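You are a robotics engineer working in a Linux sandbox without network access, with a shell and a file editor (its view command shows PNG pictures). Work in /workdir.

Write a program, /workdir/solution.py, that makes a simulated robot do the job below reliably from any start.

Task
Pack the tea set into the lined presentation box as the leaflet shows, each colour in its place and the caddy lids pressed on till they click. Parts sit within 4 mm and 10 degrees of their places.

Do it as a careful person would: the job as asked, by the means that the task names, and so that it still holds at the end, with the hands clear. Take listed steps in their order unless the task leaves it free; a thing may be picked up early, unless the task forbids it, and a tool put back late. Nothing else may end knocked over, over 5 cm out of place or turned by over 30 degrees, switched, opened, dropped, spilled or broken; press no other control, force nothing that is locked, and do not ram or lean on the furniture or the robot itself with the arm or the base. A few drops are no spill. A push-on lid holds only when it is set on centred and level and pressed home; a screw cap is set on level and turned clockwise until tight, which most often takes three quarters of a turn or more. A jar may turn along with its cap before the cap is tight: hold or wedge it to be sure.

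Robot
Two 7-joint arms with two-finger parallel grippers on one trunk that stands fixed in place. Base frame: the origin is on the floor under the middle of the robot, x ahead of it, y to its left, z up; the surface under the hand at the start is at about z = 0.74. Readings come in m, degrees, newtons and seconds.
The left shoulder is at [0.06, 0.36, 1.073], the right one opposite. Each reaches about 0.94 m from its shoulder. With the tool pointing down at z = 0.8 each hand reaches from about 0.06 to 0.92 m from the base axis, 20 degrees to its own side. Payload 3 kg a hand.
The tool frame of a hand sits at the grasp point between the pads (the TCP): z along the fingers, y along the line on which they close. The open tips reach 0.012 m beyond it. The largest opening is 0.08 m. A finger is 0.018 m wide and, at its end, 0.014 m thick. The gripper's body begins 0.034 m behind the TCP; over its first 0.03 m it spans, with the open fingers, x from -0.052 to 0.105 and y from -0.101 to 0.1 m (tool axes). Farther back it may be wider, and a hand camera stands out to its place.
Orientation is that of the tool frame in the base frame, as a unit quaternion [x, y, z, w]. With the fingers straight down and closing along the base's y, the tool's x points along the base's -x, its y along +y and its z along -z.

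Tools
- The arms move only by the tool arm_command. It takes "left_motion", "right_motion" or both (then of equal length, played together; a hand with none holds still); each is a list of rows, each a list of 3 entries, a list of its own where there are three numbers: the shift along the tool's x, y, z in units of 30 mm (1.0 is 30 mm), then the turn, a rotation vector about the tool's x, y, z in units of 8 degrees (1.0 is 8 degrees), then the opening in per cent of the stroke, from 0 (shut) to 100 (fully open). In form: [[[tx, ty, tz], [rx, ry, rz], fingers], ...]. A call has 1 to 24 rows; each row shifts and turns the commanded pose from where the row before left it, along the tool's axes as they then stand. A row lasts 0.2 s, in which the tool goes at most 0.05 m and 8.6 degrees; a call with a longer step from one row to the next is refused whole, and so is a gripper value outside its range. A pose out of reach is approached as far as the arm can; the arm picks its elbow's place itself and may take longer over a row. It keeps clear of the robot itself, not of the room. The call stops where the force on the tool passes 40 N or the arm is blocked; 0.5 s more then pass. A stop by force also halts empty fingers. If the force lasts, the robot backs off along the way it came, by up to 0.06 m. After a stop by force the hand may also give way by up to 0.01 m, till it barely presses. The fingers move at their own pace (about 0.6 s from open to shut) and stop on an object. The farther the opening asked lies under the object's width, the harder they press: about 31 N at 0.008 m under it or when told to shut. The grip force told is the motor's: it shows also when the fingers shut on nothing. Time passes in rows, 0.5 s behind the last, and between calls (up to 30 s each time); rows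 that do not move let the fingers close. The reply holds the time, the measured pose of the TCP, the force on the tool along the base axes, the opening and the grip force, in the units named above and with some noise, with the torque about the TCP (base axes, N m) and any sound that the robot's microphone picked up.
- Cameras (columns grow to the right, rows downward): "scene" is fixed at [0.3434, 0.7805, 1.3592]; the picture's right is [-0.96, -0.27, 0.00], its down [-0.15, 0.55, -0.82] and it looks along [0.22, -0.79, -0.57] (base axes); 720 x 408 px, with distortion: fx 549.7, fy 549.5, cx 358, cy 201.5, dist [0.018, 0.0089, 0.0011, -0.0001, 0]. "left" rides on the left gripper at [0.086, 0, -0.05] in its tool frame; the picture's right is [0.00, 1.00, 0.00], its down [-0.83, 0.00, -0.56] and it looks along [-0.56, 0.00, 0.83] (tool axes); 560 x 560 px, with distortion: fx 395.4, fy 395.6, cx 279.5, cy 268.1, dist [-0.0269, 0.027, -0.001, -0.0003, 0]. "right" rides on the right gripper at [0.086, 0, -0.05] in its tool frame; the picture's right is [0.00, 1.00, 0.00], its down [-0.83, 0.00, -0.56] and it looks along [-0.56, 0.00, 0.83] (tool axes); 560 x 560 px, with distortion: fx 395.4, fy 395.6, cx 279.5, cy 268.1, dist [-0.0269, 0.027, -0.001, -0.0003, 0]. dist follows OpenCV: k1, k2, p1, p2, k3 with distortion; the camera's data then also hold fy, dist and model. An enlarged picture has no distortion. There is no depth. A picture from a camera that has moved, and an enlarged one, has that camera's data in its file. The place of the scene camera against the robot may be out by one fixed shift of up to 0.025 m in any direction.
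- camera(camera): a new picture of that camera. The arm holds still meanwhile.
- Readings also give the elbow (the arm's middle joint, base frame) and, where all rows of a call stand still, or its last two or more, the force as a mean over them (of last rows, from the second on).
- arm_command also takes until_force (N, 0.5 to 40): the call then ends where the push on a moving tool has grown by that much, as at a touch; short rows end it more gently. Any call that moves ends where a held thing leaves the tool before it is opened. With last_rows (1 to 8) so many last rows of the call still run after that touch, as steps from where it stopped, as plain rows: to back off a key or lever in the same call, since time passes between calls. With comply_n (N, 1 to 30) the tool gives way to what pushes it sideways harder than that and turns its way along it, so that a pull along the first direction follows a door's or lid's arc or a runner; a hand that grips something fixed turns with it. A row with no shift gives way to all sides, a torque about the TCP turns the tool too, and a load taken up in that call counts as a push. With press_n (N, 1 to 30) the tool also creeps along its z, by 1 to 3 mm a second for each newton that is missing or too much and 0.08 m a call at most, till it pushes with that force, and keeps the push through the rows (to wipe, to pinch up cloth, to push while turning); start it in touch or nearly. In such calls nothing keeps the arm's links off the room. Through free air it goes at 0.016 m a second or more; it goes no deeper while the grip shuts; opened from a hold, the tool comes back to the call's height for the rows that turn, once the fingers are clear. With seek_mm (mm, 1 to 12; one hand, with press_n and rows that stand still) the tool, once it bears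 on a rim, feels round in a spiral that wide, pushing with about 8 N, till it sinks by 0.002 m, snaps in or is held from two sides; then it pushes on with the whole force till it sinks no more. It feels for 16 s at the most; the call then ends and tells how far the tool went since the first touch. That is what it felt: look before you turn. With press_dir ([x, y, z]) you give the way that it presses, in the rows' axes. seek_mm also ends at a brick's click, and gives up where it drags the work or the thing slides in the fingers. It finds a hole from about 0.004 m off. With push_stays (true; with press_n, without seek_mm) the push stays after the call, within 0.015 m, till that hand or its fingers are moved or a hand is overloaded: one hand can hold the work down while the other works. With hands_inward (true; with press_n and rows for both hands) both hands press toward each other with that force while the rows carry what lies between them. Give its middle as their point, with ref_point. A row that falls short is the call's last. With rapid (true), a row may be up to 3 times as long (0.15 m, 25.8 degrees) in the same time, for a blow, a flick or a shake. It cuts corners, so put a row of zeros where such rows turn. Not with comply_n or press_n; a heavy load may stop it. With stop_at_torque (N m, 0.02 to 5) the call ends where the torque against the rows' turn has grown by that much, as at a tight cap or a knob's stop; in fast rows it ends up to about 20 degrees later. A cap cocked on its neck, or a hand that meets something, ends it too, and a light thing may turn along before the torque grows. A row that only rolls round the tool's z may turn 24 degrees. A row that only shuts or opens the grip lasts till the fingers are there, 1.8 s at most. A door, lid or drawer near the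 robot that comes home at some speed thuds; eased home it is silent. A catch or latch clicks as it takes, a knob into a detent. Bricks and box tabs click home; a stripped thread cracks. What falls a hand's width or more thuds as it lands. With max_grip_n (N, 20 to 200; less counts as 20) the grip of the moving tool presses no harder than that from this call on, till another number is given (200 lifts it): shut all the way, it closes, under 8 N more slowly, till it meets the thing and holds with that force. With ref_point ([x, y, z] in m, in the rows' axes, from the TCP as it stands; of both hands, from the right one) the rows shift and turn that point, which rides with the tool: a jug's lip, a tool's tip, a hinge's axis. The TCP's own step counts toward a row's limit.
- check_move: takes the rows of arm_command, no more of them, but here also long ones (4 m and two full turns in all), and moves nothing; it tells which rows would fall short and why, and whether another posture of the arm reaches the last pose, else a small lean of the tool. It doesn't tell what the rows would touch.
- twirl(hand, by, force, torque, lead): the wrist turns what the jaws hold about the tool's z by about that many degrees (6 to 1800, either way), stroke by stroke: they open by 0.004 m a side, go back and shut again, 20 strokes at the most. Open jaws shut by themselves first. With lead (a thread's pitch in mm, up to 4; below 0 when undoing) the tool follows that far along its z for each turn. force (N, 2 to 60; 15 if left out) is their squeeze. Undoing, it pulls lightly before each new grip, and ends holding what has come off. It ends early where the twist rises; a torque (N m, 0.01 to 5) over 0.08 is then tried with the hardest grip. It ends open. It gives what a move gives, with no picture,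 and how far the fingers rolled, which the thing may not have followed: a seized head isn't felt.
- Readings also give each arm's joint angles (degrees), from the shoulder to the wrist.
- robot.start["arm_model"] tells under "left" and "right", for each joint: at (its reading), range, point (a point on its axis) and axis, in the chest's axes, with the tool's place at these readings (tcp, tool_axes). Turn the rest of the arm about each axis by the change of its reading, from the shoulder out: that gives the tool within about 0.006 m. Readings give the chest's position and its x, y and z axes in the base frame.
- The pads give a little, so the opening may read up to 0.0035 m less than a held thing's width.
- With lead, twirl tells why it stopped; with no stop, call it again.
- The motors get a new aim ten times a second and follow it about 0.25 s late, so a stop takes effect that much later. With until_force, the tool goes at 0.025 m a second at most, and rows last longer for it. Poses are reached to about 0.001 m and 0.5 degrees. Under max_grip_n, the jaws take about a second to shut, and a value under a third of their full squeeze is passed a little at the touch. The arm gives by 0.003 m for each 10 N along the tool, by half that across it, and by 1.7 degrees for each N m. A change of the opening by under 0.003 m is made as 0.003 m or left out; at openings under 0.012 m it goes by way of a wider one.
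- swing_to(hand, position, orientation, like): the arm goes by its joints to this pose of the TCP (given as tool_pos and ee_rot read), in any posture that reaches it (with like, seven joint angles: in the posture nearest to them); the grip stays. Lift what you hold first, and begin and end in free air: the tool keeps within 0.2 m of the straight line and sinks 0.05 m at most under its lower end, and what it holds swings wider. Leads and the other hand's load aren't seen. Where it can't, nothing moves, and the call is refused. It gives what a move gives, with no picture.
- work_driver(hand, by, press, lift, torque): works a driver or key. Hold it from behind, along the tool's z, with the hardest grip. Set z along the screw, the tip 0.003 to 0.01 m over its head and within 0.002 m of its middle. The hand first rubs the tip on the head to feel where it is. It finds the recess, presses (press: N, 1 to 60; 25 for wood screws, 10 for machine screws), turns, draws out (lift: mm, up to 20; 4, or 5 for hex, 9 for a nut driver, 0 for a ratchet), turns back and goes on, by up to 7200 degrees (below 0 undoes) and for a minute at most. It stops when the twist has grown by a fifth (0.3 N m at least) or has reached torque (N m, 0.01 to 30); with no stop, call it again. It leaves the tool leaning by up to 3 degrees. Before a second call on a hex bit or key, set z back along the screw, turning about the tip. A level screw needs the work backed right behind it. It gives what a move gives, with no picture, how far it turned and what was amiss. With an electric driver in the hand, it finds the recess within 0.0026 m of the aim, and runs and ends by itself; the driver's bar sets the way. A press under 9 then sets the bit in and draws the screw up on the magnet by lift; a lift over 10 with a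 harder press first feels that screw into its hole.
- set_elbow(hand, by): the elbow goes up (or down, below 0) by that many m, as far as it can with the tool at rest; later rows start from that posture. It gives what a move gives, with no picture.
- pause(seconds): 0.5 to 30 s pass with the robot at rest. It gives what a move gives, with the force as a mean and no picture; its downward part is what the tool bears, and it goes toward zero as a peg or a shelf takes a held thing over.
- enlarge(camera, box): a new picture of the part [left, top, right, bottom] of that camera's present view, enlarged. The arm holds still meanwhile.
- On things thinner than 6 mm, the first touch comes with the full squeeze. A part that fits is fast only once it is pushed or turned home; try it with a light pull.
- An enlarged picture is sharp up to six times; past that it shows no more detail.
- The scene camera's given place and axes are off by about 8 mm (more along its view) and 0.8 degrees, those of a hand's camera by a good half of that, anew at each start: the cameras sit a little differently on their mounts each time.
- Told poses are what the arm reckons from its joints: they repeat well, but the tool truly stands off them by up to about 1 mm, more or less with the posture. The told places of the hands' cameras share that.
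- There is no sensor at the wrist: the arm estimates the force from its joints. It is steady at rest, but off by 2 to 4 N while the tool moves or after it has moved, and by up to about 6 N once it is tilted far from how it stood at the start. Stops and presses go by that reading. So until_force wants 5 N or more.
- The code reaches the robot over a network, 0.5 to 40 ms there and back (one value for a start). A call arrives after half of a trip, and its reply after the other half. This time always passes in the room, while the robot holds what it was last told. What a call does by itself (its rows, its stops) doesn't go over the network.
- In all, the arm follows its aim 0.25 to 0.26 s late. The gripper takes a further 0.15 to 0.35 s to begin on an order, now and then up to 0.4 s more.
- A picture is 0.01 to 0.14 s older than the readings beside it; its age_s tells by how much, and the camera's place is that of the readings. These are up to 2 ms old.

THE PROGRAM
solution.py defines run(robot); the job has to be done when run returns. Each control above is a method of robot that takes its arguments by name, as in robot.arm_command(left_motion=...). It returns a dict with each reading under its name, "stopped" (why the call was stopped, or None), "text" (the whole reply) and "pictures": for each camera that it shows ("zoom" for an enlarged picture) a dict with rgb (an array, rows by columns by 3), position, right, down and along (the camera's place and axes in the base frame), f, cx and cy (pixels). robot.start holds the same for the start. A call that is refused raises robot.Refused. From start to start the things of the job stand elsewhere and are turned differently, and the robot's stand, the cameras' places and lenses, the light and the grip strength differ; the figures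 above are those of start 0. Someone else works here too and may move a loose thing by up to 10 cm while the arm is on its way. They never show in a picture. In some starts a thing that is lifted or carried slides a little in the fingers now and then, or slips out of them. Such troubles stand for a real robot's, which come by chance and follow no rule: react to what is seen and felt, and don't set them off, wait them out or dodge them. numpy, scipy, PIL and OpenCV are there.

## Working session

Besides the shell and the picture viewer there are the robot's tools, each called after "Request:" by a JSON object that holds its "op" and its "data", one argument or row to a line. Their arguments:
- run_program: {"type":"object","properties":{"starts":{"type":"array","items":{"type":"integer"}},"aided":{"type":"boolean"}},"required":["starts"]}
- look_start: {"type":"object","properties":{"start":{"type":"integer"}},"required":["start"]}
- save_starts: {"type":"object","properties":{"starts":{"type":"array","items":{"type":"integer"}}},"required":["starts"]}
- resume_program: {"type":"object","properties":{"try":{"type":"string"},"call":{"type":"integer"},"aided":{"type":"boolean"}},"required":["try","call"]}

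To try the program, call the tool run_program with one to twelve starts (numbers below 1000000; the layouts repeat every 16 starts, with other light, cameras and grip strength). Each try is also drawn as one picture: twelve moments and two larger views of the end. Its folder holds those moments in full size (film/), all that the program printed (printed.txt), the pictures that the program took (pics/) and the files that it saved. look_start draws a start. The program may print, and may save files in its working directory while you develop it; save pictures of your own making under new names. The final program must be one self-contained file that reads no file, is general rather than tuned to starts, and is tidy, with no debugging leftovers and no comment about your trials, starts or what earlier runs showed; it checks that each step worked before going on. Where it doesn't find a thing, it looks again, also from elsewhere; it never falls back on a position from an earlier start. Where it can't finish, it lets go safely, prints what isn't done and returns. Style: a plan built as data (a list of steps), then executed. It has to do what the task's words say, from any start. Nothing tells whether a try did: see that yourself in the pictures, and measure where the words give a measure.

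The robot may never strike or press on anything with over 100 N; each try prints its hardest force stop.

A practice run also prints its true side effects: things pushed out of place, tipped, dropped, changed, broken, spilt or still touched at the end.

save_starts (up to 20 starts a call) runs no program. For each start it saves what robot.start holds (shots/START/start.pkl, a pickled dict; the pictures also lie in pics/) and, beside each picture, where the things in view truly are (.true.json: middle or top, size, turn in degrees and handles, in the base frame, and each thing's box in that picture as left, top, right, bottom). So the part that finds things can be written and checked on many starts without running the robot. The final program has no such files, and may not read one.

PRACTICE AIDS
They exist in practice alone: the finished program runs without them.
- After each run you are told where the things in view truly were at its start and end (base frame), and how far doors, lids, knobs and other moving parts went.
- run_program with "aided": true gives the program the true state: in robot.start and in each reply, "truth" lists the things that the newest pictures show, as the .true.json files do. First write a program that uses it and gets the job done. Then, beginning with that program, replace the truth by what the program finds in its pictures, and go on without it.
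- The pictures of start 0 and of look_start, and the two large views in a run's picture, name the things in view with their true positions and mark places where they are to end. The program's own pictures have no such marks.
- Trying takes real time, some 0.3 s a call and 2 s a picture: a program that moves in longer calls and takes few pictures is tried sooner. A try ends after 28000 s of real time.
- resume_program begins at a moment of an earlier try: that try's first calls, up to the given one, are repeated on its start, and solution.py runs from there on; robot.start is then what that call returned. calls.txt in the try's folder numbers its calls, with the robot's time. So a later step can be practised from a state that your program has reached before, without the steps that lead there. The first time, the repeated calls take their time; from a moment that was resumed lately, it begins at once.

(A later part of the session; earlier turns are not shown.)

View /workdir/dev/a.png

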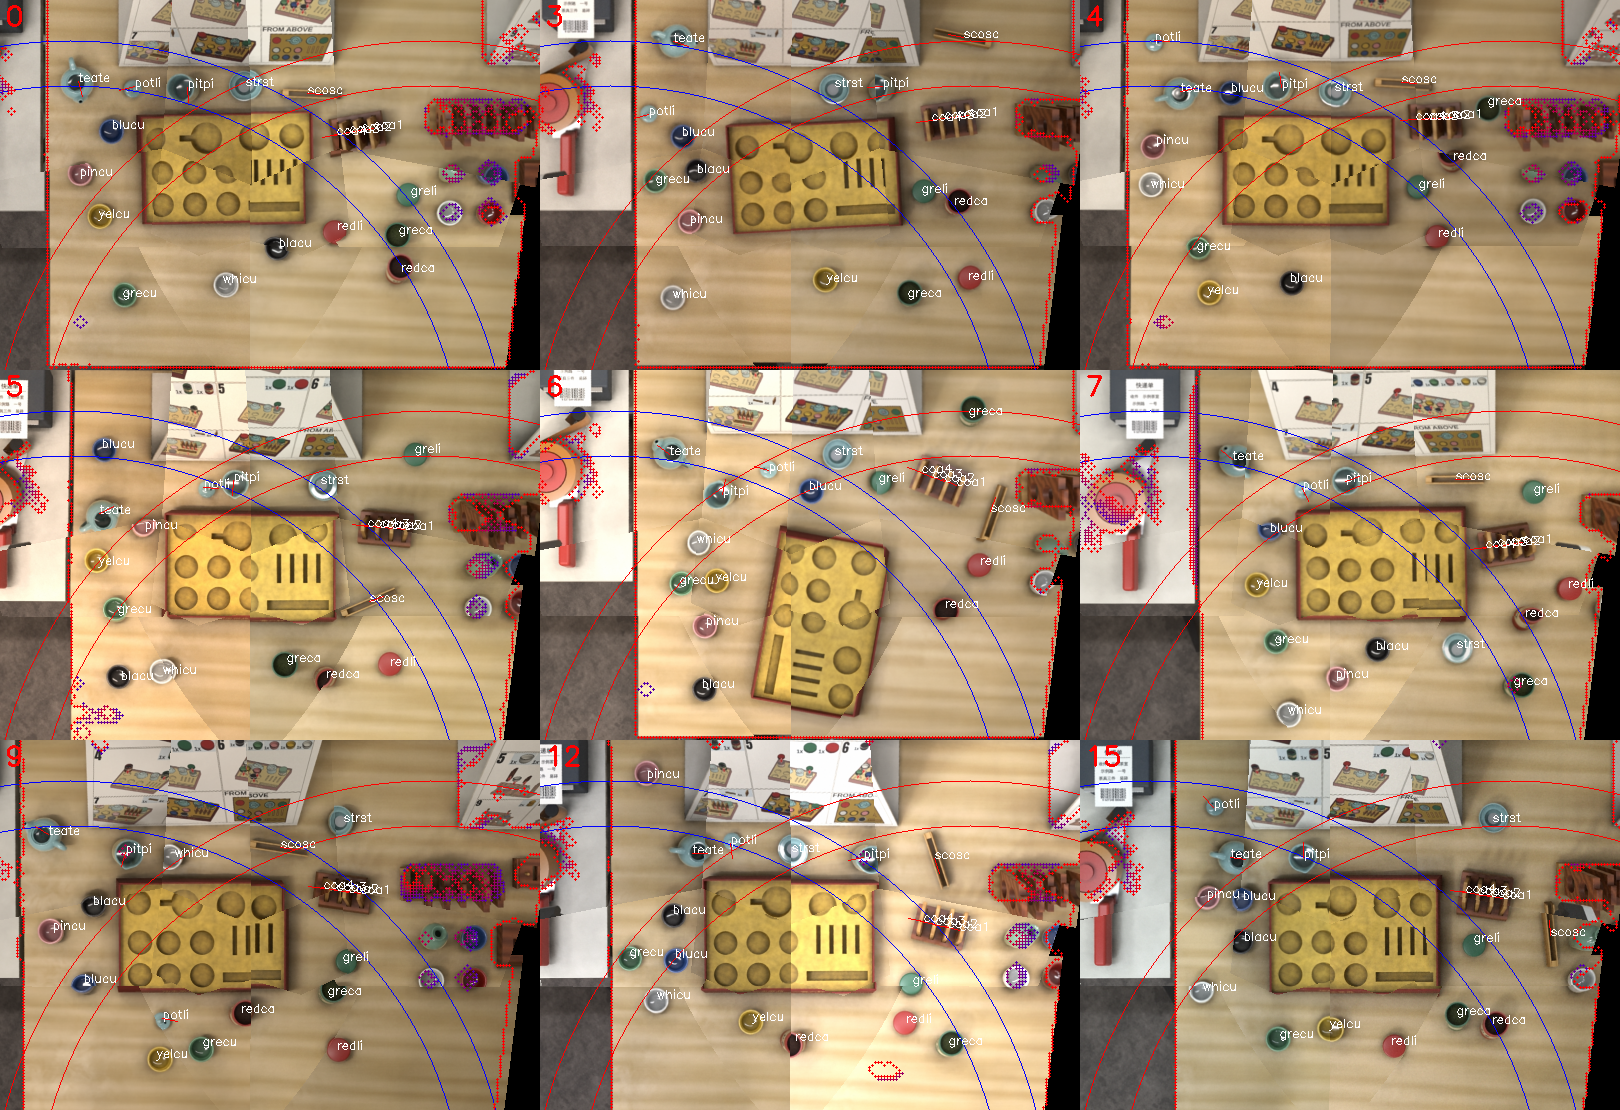

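```bash
cd /workdir; ls -la src dev; wc -l src/*
```

```text
dev:
total 14616
drwxr-xr-x 2 agent agent    4096 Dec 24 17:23 .
drwxr-xr-x 8 agent agent    4096 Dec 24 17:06 ..
-rw-r--r-- 1 agent agent    2415 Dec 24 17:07 T6.pkl
-rw-r--r-- 1 agent agent 2757024 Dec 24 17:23 a.png
-rw-r--r-- 1 agent agent 1624469 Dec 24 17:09 b.png
-rw-r--r-- 1 agent agent     632 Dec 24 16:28 box0.npy
-rw-r--r-- 1 agent agent    1780 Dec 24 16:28 box0.py
-rw-r--r-- 1 agent agent    1104 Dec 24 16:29 box1.npy
-rw-r--r-- 1 agent agent    1637 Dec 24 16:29 box1.py
-rw-r--r-- 1 agent agent 2279294 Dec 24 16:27 c.png
-rw-r--r-- 1 agent agent    1388 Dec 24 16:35 cal1.py
-rw-r--r-- 1 agent agent    1275 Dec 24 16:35 cal6.pkl
-rw-r--r-- 1 agent agent  254121 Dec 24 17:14 cand0.pkl
-rw-r--r-- 1 agent agent  253513 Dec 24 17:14 cand8.pkl
-rw-r--r-- 1 agent agent     859 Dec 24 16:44 data.py
-rw-r--r-- 1 agent agent    2358 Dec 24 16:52 e1.py
-rw-r--r-- 1 agent agent    1398 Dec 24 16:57 e2.py
-rw-r--r-- 1 agent agent    2591 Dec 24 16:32 lib0.py
-rw-r--r-- 1 agent agent    2148 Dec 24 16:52 lib1.py
-rw-r--r-- 1 agent agent  299290 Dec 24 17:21 m0.png
-rw-r--r-- 1 agent agent  303857 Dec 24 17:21 m1.png
-rw-r--r-- 1 agent agent  321568 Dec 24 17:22 m10.png
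-rw-r--r-- 1 agent agent  322402 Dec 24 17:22 m11.png
-rw-r--r-- 1 agent agent  311816 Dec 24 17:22 m12.png
-rw-r--r-- 1 agent agent  289746 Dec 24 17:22 m13.png
-rw-r--r-- 1 agent agent  305579 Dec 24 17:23 m14.png
-rw-r--r-- 1 agent agent  321334 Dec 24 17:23 m15.png
-rw-r--r-- 1 agent agent  290566 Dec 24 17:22 m2.png
-rw-r--r-- 1 agent agent  299104 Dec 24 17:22 m3.png
-rw-r--r-- 1 agent agent  289141 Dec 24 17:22 m4.png
-rw-r--r-- 1 agent agent  308786 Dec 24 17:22 m5.png
-rw-r--r-- 1 agent agent  313660 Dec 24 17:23 m6.png
-rw-r--r-- 1 agent agent  310352 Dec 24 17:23 m7.png
-rw-r--r-- 1 agent agent  320561 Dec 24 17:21 m8.png
-rw-r--r-- 1 agent agent  293575 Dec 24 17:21 m9.png
-rw-r--r-- 1 agent agent     638 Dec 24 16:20 mont.py
-rw-r--r-- 1 agent agent    1034 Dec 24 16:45 mosaic.py
-rw-r--r-- 1 agent agent    1078 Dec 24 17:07 ov.py
-rw-r--r-- 1 agent agent    1660 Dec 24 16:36 prof.py
-rw-r--r-- 1 agent agent     868 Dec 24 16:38 rec.py
-rw-r--r-- 1 agent agent  168711 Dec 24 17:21 scene0.pkl
-rw-r--r-- 1 agent agent  164943 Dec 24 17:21 scene1.pkl
-rw-r--r-- 1 agent agent  175695 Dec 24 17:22 scene10.pkl
-rw-r--r-- 1 agent agent  146847 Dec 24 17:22 scene11.pkl
-rw-r--r-- 1 agent agent  186159 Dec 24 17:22 scene12.pkl
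-rw-r--r-- 1 agent agent  174183 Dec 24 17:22 scene13.pkl
-rw-r--r-- 1 agent agent  164391 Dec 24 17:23 scene14.pkl
-rw-r--r-- 1 agent agent  175527 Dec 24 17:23 scene15.pkl
-rw-r--r-- 1 agent agent  163431 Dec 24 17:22 scene2.pkl
-rw-r--r-- 1 agent agent  145911 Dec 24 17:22 scene3.pkl
-rw-r--r-- 1 agent agent  165951 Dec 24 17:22 scene4.pkl
-rw-r--r-- 1 agent agent  184599 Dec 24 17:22 scene5.pkl
-rw-r--r-- 1 agent agent  149703 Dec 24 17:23 scene6.pkl
-rw-r--r-- 1 agent agent  165447 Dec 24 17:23 scene7.pkl
-rw-r--r-- 1 agent agent  178671 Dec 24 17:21 scene8.pkl
-rw-r--r-- 1 agent agent  191103 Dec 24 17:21 scene9.pkl
-rw-r--r-- 1 agent agent     660 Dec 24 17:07 t1.py
-rw-r--r-- 1 agent agent    1198 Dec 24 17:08 t2.py
-rw-r--r-- 1 agent agent    2588 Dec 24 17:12 t3.py
-rw-r--r-- 1 agent agent    1848 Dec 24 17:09 t4.py
-rw-r--r-- 1 agent agent    1492 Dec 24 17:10 t5.py
-rw-r--r-- 1 agent agent    2258 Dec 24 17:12 t6.py
-rw-r--r-- 1 agent agent    1600 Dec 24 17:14 t7.py
-rw-r--r-- 1 agent agent    1339 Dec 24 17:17 t8.py
-rw-r--r-- 1 agent agent    1945 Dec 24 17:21 t9.py
-rw-r--r-- 1 agent agent    3434 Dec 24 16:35 v0.py

src:
total 64
drwxr-xr-x 2 agent agent  4096 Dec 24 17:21 .
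drwxr-xr-x 8 agent agent  4096 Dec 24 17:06 ..
-rw-r--r-- 1 agent agent  3588 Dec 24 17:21 00_head.py
-rw-r--r-- 1 agent agent  8436 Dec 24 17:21 10_shapes.py
-rw-r--r-- 1 agent agent  7718 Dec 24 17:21 15_set.py
-rw-r--r-- 1 agent agent 13958 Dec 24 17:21 20_vision.py
-rw-r--r-- 1 agent agent 13588 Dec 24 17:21 30_scene.py
  103 src/00_head.py
  158 src/10_shapes.py
  117 src/15_set.py
  274 src/20_vision.py
  263 src/30_scene.py
  915 total
```

```bash
cd /workdir; cat src/00_head.py src/10_shapes.py src/15_set.py
```

```text
"""Packs the tea set into its lined presentation box, step by step as the leaflet shows."""

import copy
import itertools
from collections import namedtuple

import cv2
import numpy as np
from scipy.ndimage import gaussian_filter1d
from scipy.optimize import linear_sum_assignment
from scipy.spatial import cKDTree
from scipy.spatial.transform import Rotation

MM = 0.001
UP = np.array([0.0, 0.0, 1.0])
DOWN = np.diag([-1.0, 1.0, -1.0])       # the tool with its fingers down, closing along the base's y


# ---------------------------------------------------------------------------
# Geometry: poses are 4 x 4 matrices, angles are in degrees
# ---------------------------------------------------------------------------

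def unit(vectors):
    return vectors / np.maximum(np.linalg.norm(vectors, axis=-1, keepdims=True), 1e-12)


def wrap(angle):
    return (angle + 180) % 360 - 180


def frame(rotation, position):
    rotation, position = np.asarray(rotation, float), np.asarray(position, float)
    pose = np.zeros(np.broadcast_shapes(rotation.shape[:-2], position.shape[:-1]) + (4, 4))
    pose[..., :3, :3], pose[..., :3, 3], pose[..., 3, 3] = rotation, position, 1
    return pose


def turn_matrix(vectors):
    """Rotation matrices of rotation vectors that are given in degrees."""
    vectors = np.asarray(vectors, float)
    return Rotation.from_rotvec(np.radians(vectors.reshape(-1, 3))).as_matrix().reshape(vectors.shape + (3,))


def level(x, y, z, yaw=0.0):
    return frame(turn_matrix(np.multiply.outer(yaw, UP)), [x, y, z])


def inverse(pose):
    back = np.swapaxes(pose[..., :3, :3], -1, -2)
    return frame(back, -(back @ pose[..., :3, 3:])[..., 0])


def apply(pose, points):
    return points @ pose[:3, :3].T + pose[:3, 3]


def twisted(pose, twist, pivot):
    """The pose shifted by twist[:3] and turned about the pivot by twist[3:] (radians)."""
    turn = Rotation.from_rotvec(twist[3:]).as_matrix()
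    return frame(turn, pivot + twist[:3] - turn @ pivot) @ pose


def raised(pose, height):
    return frame(np.eye(3), np.multiply.outer(height, UP)) @ pose


def yaw_of(pose):
    return np.degrees(np.arctan2(pose[..., 1, 0], pose[..., 0, 0]))


def lean_of(pose):
    return np.degrees(np.arccos(np.clip(pose[..., 2, 2], -1, 1)))


def attitude(angles):
    """The tool's rotation for (yaw, pitch, roll); a positive pitch swings the fingers away from the camera."""
    yaw, pitch, roll = np.moveaxis(np.asarray(angles, float), -1, 0)
    return turn_matrix(np.multiply.outer(yaw, UP)) @ turn_matrix(np.stack([roll, -pitch, 0 * yaw], -1)) @ DOWN


def angles_of(rotation):
    """The inverse of attitude(), with the yaw between -180 and 180."""
    turn = rotation @ DOWN
    yaw = np.degrees(np.arctan2(turn[..., 1, 0] - turn[..., 0, 1], turn[..., 0, 0] + turn[..., 1, 1]))
    swing = turn_matrix(np.multiply.outer(-yaw, UP)) @ turn
    swing = np.degrees(Rotation.from_matrix(swing.reshape(-1, 3, 3)).as_rotvec()).reshape(yaw.shape + (3,))
    return np.stack([yaw, -swing[..., 1], swing[..., 0]], -1)


def corners(box, margin=0.0):
    """The eight corners of a box that is given as (lowest corner, highest corner)."""
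    return np.array(list(itertools.product(*zip(box[0] - margin, box[1] + margin))))


def finger_boxes(width):
    """Both fingers at this opening, as boxes in the tool's frame."""
    one = np.array([[[-9, 0, -8], [9, 14.5, 12]], [[-10, 1, -15], [10, 20, -8]], [[-11, 6, -34], [11, 27, -15]]]) * MM
    one[:, :, 1] += width / 2
    other = one.copy()
    other[:, :, 1] = -one[:, ::-1, 1]
    return np.vstack([one, other])


# ---------------------------------------------------------------------------
# Shapes: outline(eye) gives the edges that a camera sees, plan those that are searched for from above,
# and skin the points that the hand has to keep off. A shape's origin is the middle of its foot.
# ---------------------------------------------------------------------------

def ring(radius, height, count, centre=(0, 0)):
    """Points and tangents round a level circle."""
    angle = np.arange(count) * 2 * np.pi / count
    cos, sin = np.cos(angle), np.sin(angle)
    return np.c_[centre[0] + radius * cos, centre[1] + radius * sin, np.full(count, height)], np.c_[-sin, cos, 0 * cos]


def line(start, end, spacing):
    """Points and tangents along a straight edge, short of its ends."""
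    start, end = np.array(start, float), np.array(end, float)
    count = max(3, round(np.linalg.norm(end - start) / spacing))
    return start + np.outer((np.arange(count) + 1) / (count + 1), end - start), np.tile(unit(end - start), (count, 1))


def oblong(x, y, length, width, height, spacing):
    ends = [(x + i * length / 2, y + j * width / 2, height) for i, j in ((-1, -1), (1, -1), (1, 1), (-1, 1))]
    return joined(line(ends[k - 1], ends[k], spacing) for k in range(4))


def joined(curves):
    return tuple(np.vstack(column) for column in zip(*curves))


def resampled(path, spacing):
    """A polyline's own points, and more between them so that no gap is wider than the spacing."""
    pieces = [np.linspace(a, b, int(np.linalg.norm(b - a) / spacing) + 1, endpoint=False)
              for a, b in zip(path, path[1:])]
    return np.vstack(pieces + [path[-1]])


def block_skin(low, high, spacing=4 * MM):
    """Points on the top and sides of a block."""
    axes = [np.linspace(a, b, int((b - a) / spacing) + 2) for a, b in zip(low, high)]
    grid = np.stack(np.meshgrid(*axes), -1).reshape(-1, 3)
    return grid[(grid[:, :2] == low[:2]).any(1) | (grid == high).any(1)]


class Round:
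    """A turned part: its outer profile as (radius, height), the inner circles that show from above,
    and any tubes that stand out from it, as (x, height, radius). All in mm."""

    def __init__(self, profile, circles, rim, tubes=()):
        self.profile = resampled(np.array(profile) * MM, 3 * MM)
        self.rings = np.vstack([ring(r, z, 72)[0] for r, z in np.array(profile) * MM])
        self.circles = [ring(r * MM, z * MM, 40) for r, z in circles]
        self.tubes = [resampled(np.array(tube) * MM, 2.5 * MM) for tube in tubes]
        self.plan = joined(ring(r * MM, rim[0] * MM, 60) for r in rim[1:])
        self.radius, self.height = self.profile.max(0)
        skin = [ring(r, z, int(r / (0.6 * MM)) + 1)[0] for r, z in self.profile]
        for tube in self.tubes:
            skin += [np.c_[tube[:, 0], 0 * tube[:, 0], tube[:, 1]] + np.outer(tube[:, 2], way)
                     for way in np.vstack([np.eye(3), -np.eye(3)])]
        self.skin = np.vstack(skin)
        self.span = np.hypot(self.skin[:, 0], self.skin[:, 1]).max()

    def inside(self, points):
        """How far points lie within the outer profile."""
        radius = np.interp(points[..., 2], *self.profile.T[::-1], left=0, right=0)
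        return radius - np.hypot(points[..., 0], points[..., 1])

    def outline(self, eye):
        curves = [self.silhouette(eye)] + [self.tube_sides(tube, eye) for tube in self.tubes]
        return joined(curves + (self.circles if eye[2] > self.height else []))

    def silhouette(self, eye):
        ahead = unit(self.height / 2 * UP - eye)
        right = unit(np.cross(ahead, [0.1, 0.9, 0.4]))
        rays = self.rings - eye
        flat = rays @ np.c_[right, np.cross(ahead, right)] / (rays @ ahead)[:, None]
        hull = cv2.convexHull(flat.astype(np.float32), returnPoints=False)[:, 0]
        hull = np.r_[hull, hull[0]]
        arc = np.r_[0, np.linalg.norm(np.diff(flat[hull], axis=0), axis=1).cumsum()]
        marks = (np.arange(72) + 0.5) * arc[-1] / 72
        after = np.searchsorted(arc, marks)
        start, end = self.rings[hull[after - 1]], self.rings[hull[after]]
        points = start + (end - start) * ((marks - arc[after - 1]) / (arc[after] - arc[after - 1]))[:, None]
        real = (self.inside(points) > -0.25 * MM) | (np.abs(end - start)[:, 2] < MM)
        return points[real], unit(end - start)[real]

    def tube_sides(self, tube, eye):
        middle = np.c_[tube[:, 0], 0 * tube[:, 0], tube[:, 1]]
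        along = unit(np.gradient(middle, axis=0))
        side = tube[:, 2:] * unit(np.cross(along, eye - middle))
        points, along = np.vstack([middle + side, middle - side]), np.vstack([along, along])
        sight = points[:, None] + unit(eye - points)[:, None] * np.arange(0, 80, 4)[:, None] * MM
        clear = (self.inside(sight) < 0).all(1)
        return points[clear], along[clear]


class Angular:
    """A part with straight edges: a block (length, width, height) and the openings in its top. All in mm."""

    def __init__(self, size, hollows=(), spacing=3):
        half = np.array(size) * [0.5, 0.5, 1] * MM
        low, high = half * [-1, -1, 0], half
        self.height, self.span, self.skin = high[2], np.hypot(*high[:2]), block_skin(low, high)
        self.hollows = [oblong(*np.array(hollow) * MM, spacing * MM) for hollow in hollows]
        self.plan = joined([oblong(0, 0, *np.array(size) * MM, spacing * MM)] + self.hollows)
        self.edges = []
        for a, b in itertools.combinations(corners((low, high)), 2):
            if (a != b).sum() == 1:
                faces = np.diag(np.where(a == high, 1.0, -1.0))[a == b]
                self.edges.append((a, faces, line(a, b, spacing * MM)))

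    def outline(self, eye):
        facing = [edge for corner, faces, edge in self.edges if (faces @ unit(eye - corner)).max() > 0.03]
        return joined(facing + (self.hollows if eye[2] > self.height else []))


class Case:
    """The presentation box. Its x runs along the long side and its y toward the back."""
    LINING, FLOOR = 24 * MM, 10 * MM
    HOLES = [(-131, 64, 23.9), (-28, 64, 30.4), (62, 64, 26.9), (131, 64, 23.9)] + [
        (x, y, 23.1) for y in (-12, -74) for x in (-128, -64, 0)]
    SLOTS = [(x, -8, 8.45, 55.9) for x in (62, 87, 112, 137)] + [(98, -78, 118, 18.9)]

    def __init__(self):
        self.half, self.height, self.span = np.array([168, 111]) * MM, 38 * MM, 202 * MM
        self.plan = joined([ring(r * MM, self.LINING, 36, (x * MM, y * MM)) for x, y, r in self.HOLES]
                           + [oblong(*np.array(slot) * MM, self.LINING, 5 * MM) for slot in self.SLOTS])
        walls = block_skin(np.r_[-self.half, 0], np.r_[self.half, self.height])
        walls = walls[(np.abs(walls[:, :2]) == self.half).any(1)]
        inner = walls[walls[:, 2] > self.LINING] * np.r_[1 - 3 * MM / self.half, 1]
        lining = block_skin(np.r_[-self.half, self.LINING], np.r_[self.half, self.LINING], 6 * MM)
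        self.skin = np.vstack([walls, inner, np.unique(lining, axis=0)])
        self.inlay = joined([self.plan, oblong(0, 0, *(2 * self.half - 6 * MM), self.LINING, 6 * MM)])
        self.brim = oblong(0, 0, *(2 * self.half), 37.6 * MM, 8 * MM)

    def outline(self, eye):
        points, tangents = self.inlay
        at_wall = points + (eye - points) * (self.height - self.LINING) / (eye[2] - self.LINING)
        clear = (np.abs(at_wall[:, :2]) < self.half - 4 * MM).all(1)
        beyond = (np.cross(self.brim[1], UP) * unit(eye - self.brim[0])).sum(1) < -0.05
        return joined([(points[clear], tangents[clear]), (self.brim[0][beyond], self.brim[1][beyond])])


class Board:
    """The leaflet on its stand. Its origin is the middle of its lower edge and it leans back along x."""

    def __init__(self):
        foot, rise = np.array([0, 210, 5]) * MM, 300 * MM * turn_matrix([0, 28, 0])[:, 2]
        ends = [foot * [1, -1, 1], foot, foot + rise, foot * [1, -1, 1] + rise]
        self.height, self.span = ends[2][2], 0.3
        self.edges = joined(line(ends[k - 1], ends[k], 12 * MM) for k in range(4))
        self.plan = line(ends[0], ends[1], 3 * MM)
        face = np.linspace(np.linspace(ends[0], ends[1], 43), np.linspace(ends[3], ends[2], 43), 41).reshape(-1, 3)
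        stand = face[(np.abs(face[:, 1]) == 210 * MM) & (face[:, 2] < 0.2)]
        self.skin = np.vstack([face] + [stand * [1, 1, share] for share in (0.25, 0.5, 0.75)])

    def outline(self, eye):
        return self.edges


# ---------------------------------------------------------------------------
# The tea set: what each part looks like, where it may be held, and where it belongs
# ---------------------------------------------------------------------------

# shape:  its geometry;  paint: points that show its colour
# marks:  (points, weights for red, green and blue) that answer most when the part's turn is guessed right
# grasps: the ways to hold it, cheapest first;  turns: the turns at which it looks the same, or None if it is round
Kind = namedtuple("Kind", "shape paint marks grasps turns", defaults=(None, (), (), (0,)))

# tools: tool poses in the part's frame;  rough grasps may twist the part and only serve to fetch it nearer
Grasps = namedtuple("Grasps", "price tools width openings rough")

PITCHES = (0, 7, -7, 14, -14, 21, -21, -27, -33, -38)


def pinches(width, plays, lows, yaws, spots=((0, 0, 0),), price=0.0, rolls=(0,), rough=False):
    """Grasps across a width, with the pads' lowest corner at each (height, price) and at each (x, y, price)."""
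    found = []
    for (low, low_price), (x, y, spot_price), pitch in itertools.product(lows, spots, PITCHES):
        angles = np.array(list(itertools.product(yaws, [pitch], rolls)), float)
        height = low + 12 * np.cos(np.radians(pitch)) + 9 * np.sin(np.radians(abs(pitch)))
        found.append(Grasps(price + low_price + spot_price + abs(pitch) / 12,
                            frame(attitude(angles), np.array([x, y, height]) * MM), width * MM,
                            np.minimum(width + np.array(plays), 80) * MM, rough))
    return found


def kind(shape, paint, grasps, marks=(), turns=None):
    return Kind(shape, np.vstack([curve[0] for curve in paint]) * MM,
                [(np.array(points, float) * MM, np.array(weights, float)) for points, weights in marks],
                sorted(grasps, key=lambda option: option.price), turns)


ALL_ROUND = np.arange(0, 360, 10)
OFF_AXIS = [yaw for yaw in np.arange(0, 360, 5) if abs(np.sin(np.radians(yaw))) < 0.88]
CELADON = (-1, 0.3, 0.7)

BOX = Kind(Case())
LEAFLET = Kind(Board())
RACK = Kind(Angular((104, 70, 16)))
CUP = kind(Round([(13, 0), (13.3, 2.5), (17.5, 5.5), (20.7, 11), (22.2, 17), (22.8, 23), (23.8, 24.8), (24, 25.8),
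                  (23.5, 26.9), (22.2, 27.5)], [(20.2, 26)], rim=(26, 24, 20.2)),
           [ring(22, 27.3, 16), ring(18, 20, 16)],
           pinches(48, (18, 10, 5), [(16, 0), (18, 0.4), (20.5, 1.5)], ALL_ROUND))
CADDY = kind(Round([(22.3, 0), (23, 0.7), (23, 49.6), (22.6, 50)], [(20.3, 50)], rim=(50, 23, 20.3)),
             [ring(21.6, 50, 24)], pinches(46, (18, 10, 5), [(30, 0), (37, 1)], ALL_ROUND))
CADDY_LID = kind(Round([(19.7, 0), (19.7, 6), (23.2, 6.01), (23.2, 16.3), (22, 17.5), (0, 17.6)], [], rim=(15, 23.2)),
                 [ring(14, 17.5, 16)], pinches(46.4, (18, 10, 5), [(7, 0)], ALL_ROUND))
PITCHER = kind(Round([(20, 0), (23.5, 3), (25.2, 8), (25.5, 15), (24.8, 28), (23.9, 40), (24.7, 47), (24.2, 48)],
                     [(21.8, 47.5), (24.6, 47.6)], rim=(48, 24.7, 21.8)),
               [ring(23.2, 48, 24)], pinches(49.5, (18, 10, 6), [(27.5, 0), (33, 0.5), (39, 1.5)], OFF_AXIS),
               marks=[([(26, y, 48) for y in (-1.5, 0, 1.5)], CELADON), ([(22.6, y, 48) for y in (-1, 1)], (0, 0, -0.5))],
               turns=(0,))
STRAINER = kind(Round([(12.5, 0), (20, 11.4), (29, 11.5), (29, 20)], [(29, 20), (27, 20), (17.5, 14.2)],
                      rim=(19, 29, 27, 17.5)),
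                [ring(21, 14.5, 16), ring(28, 20, 16)],
                pinches(58, (16, 10, 5), [(5, 0), (9, 0.3), (12.5, 1)], ALL_ROUND))
POT_LID = kind(Round([(13.5, 0), (13.5, 6), (17, 6.3), (17.4, 7.7), (16, 9.3), (10, 12), (3.2, 13.5), (3, 17),
                      (4.5, 19.5), (4.8, 21.5), (4.3, 24.5), (2.5, 26.5), (0, 27)], [(17.3, 7.7)], rim=(8, 17.4)),
               [ring(13, 11, 16)], pinches(9.6, (16, 8), [(15.5, 0), (17.5, 1)], ALL_ROUND),
               marks=[(ring(0.7, 12, 5, (9.3, 0))[0], (0, -0.5, -0.5))], turns=(0,))
HANDLE = [(-29, 38.5, 4.5), (-34, 41.5, 4.3), (-39.5, 42.8, 4.2), (-44.5, 40.5, 4), (-47.7, 35.5, 3.8),
          (-48.3, 29.5, 3.8), (-47, 23.5, 3.9), (-43, 18, 4.1), (-37, 14.8, 4.5), (-30, 13.8, 4.8)]
TEAPOT = kind(Round([(20, 0), (21, 2.5), (26, 7), (29.7, 14), (31.4, 25), (30.3, 33), (27, 39.5), (21.3, 45.5),
                     (19.6, 48.3), (18.8, 49)], [(15, 46.5)], rim=(47, 19.5, 15),
                    tubes=[HANDLE, [(32, 27, 6.5), (32, 38, 5.5), (33.3, 47.5, 4.3)]]),
              [ring(24, 43, 16)], pinches(62.8, (16, 10, 5), [(16.5, 0), (19.5, 0.7)], OFF_AXIS),
              marks=[([(x, 0, z) for x, z, _ in HANDLE[2:8]], CELADON)], turns=(0,))
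COASTER = kind(Angular((7, 54, 54)), [line((0, -26, 54), (0, 26, 54), 3)],
               pinches(7, (10, 3.6), [(40, 0), (45, 1)], (90, 270))
               + pinches(54, (16, 8), [(38, 0)], (0, 180), price=4), turns=(0, 180))
ALONG_SCOOP = [(x, 0, abs(x) / 25) for x in (0, -15, 15, -30, 30, -45, 45)]
SCOOP = kind(Angular((114, 16, 20), [(7, 0, 100, 10, 20)]), [line((-55, y, 20), (55, y, 20), 5) for y in (-6.5, 6.5)],
             pinches(16, (14, 6), [(11, 0), (14, 1)], (0, 180), ALONG_SCOOP)
             + pinches(16, (26, 16, 9), [(6, 0), (10, 0.3), (13, 1)], (0, 180, 15, -15, 165, 195, 30, -30, 150, 210),
                       ALONG_SCOOP[::3] + ALONG_SCOOP[4:6], price=2, rolls=(0, 5, -5, 10, -10, 15, -15), rough=True),
             marks=[([(x, 0, 20) for x in (-54, -51, -48, -45)], (1, 0, -0.5))], turns=(0,))

# Colours as tint() gives them.
GLAZE, BAMBOO = (0.0, -0.31, -0.41), (-0.13, 0.09, 0.19)
PARTS = {
    "pitcher": (PITCHER, GLAZE), "teapot": (TEAPOT, GLAZE), "strainer": (STRAINER, GLAZE), "pot lid": (POT_LID, GLAZE),
    "red caddy": (CADDY, (-0.48, 0.46, 0.07)), "green caddy": (CADDY, (-0.46, -0.35, -0.24)),
    "red lid": (CADDY_LID, (-0.5, 0.69, 0.13)), "green lid": (CADDY_LID, (-0.47, -0.51, -0.32)),
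    "white cup": (CUP, (0.21, -0.12, -0.3)), "yellow cup": (CUP, (-0.09, 0.03, 0.36)),
    "pink cup": (CUP, (0.02, 0.16, -0.17)), "green cup": (CUP, (-0.27, -0.35, -0.23)),
    "blue cup": (CUP, (-0.43, -0.28, -0.71)), "black cup": (CUP, (-0.74, -0.08, -0.29)),
    "scoop": (SCOOP, BAMBOO), **{f"coaster {number}": (COASTER, BAMBOO) for number in (1, 2, 3, 4)},
}

# A part goes onto its base with its foot at seat = (x, y, z in mm, turn). It first can touch the base `entry` mm above
# that, and may be let go `slack` mm above it. Steps of one stage may be taken in any order.
Step = namedtuple("Step", "stage part base seat entry slack click", defaults=(14, 0, False))

PLAN = [
    Step(1, "pitcher", "box", (62, 64, 10, -90)),
    Step(1, "teapot", "box", (-28, 64, 10, 0)),
    Step(2, "strainer", "pitcher", (0, 0, 36.5, 0), entry=11.5),
    Step(2, "pot lid", "teapot", (0, 0, 40.5, 0), entry=8.5),
    Step(3, "red caddy", "box", (-131, 64, 10, 0)),
    Step(3, "green caddy", "box", (131, 64, 10, 0)),
    Step(4, "red lid", "red caddy", (0, 0, 44, 0), entry=6, click=True),
    Step(4, "green lid", "green caddy", (0, 0, 44, 0), entry=6, click=True),
    Step(5, "white cup", "box", (-128, -12, 10, 0), slack=2),
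    Step(5, "yellow cup", "box", (-64, -12, 10, 0), slack=2),
    Step(5, "pink cup", "box", (0, -12, 10, 0), slack=2),
    Step(5, "green cup", "box", (-128, -74, 10, 0), slack=2),
    Step(5, "blue cup", "box", (-64, -74, 10, 0), slack=2),
    Step(5, "black cup", "box", (0, -74, 10, 0), slack=2),
    Step(6, "scoop", "box", (98, -78, 10, 0), slack=4.5),
    Step(6, "coaster 1", "box", (62, -8, 10, 0)),
    Step(6, "coaster 2", "box", (87, -8, 10, 0)),
    Step(6, "coaster 3", "box", (112, -8, 10, 0)),
    Step(6, "coaster 4", "box", (137, -8, 10, 0)),
]
```

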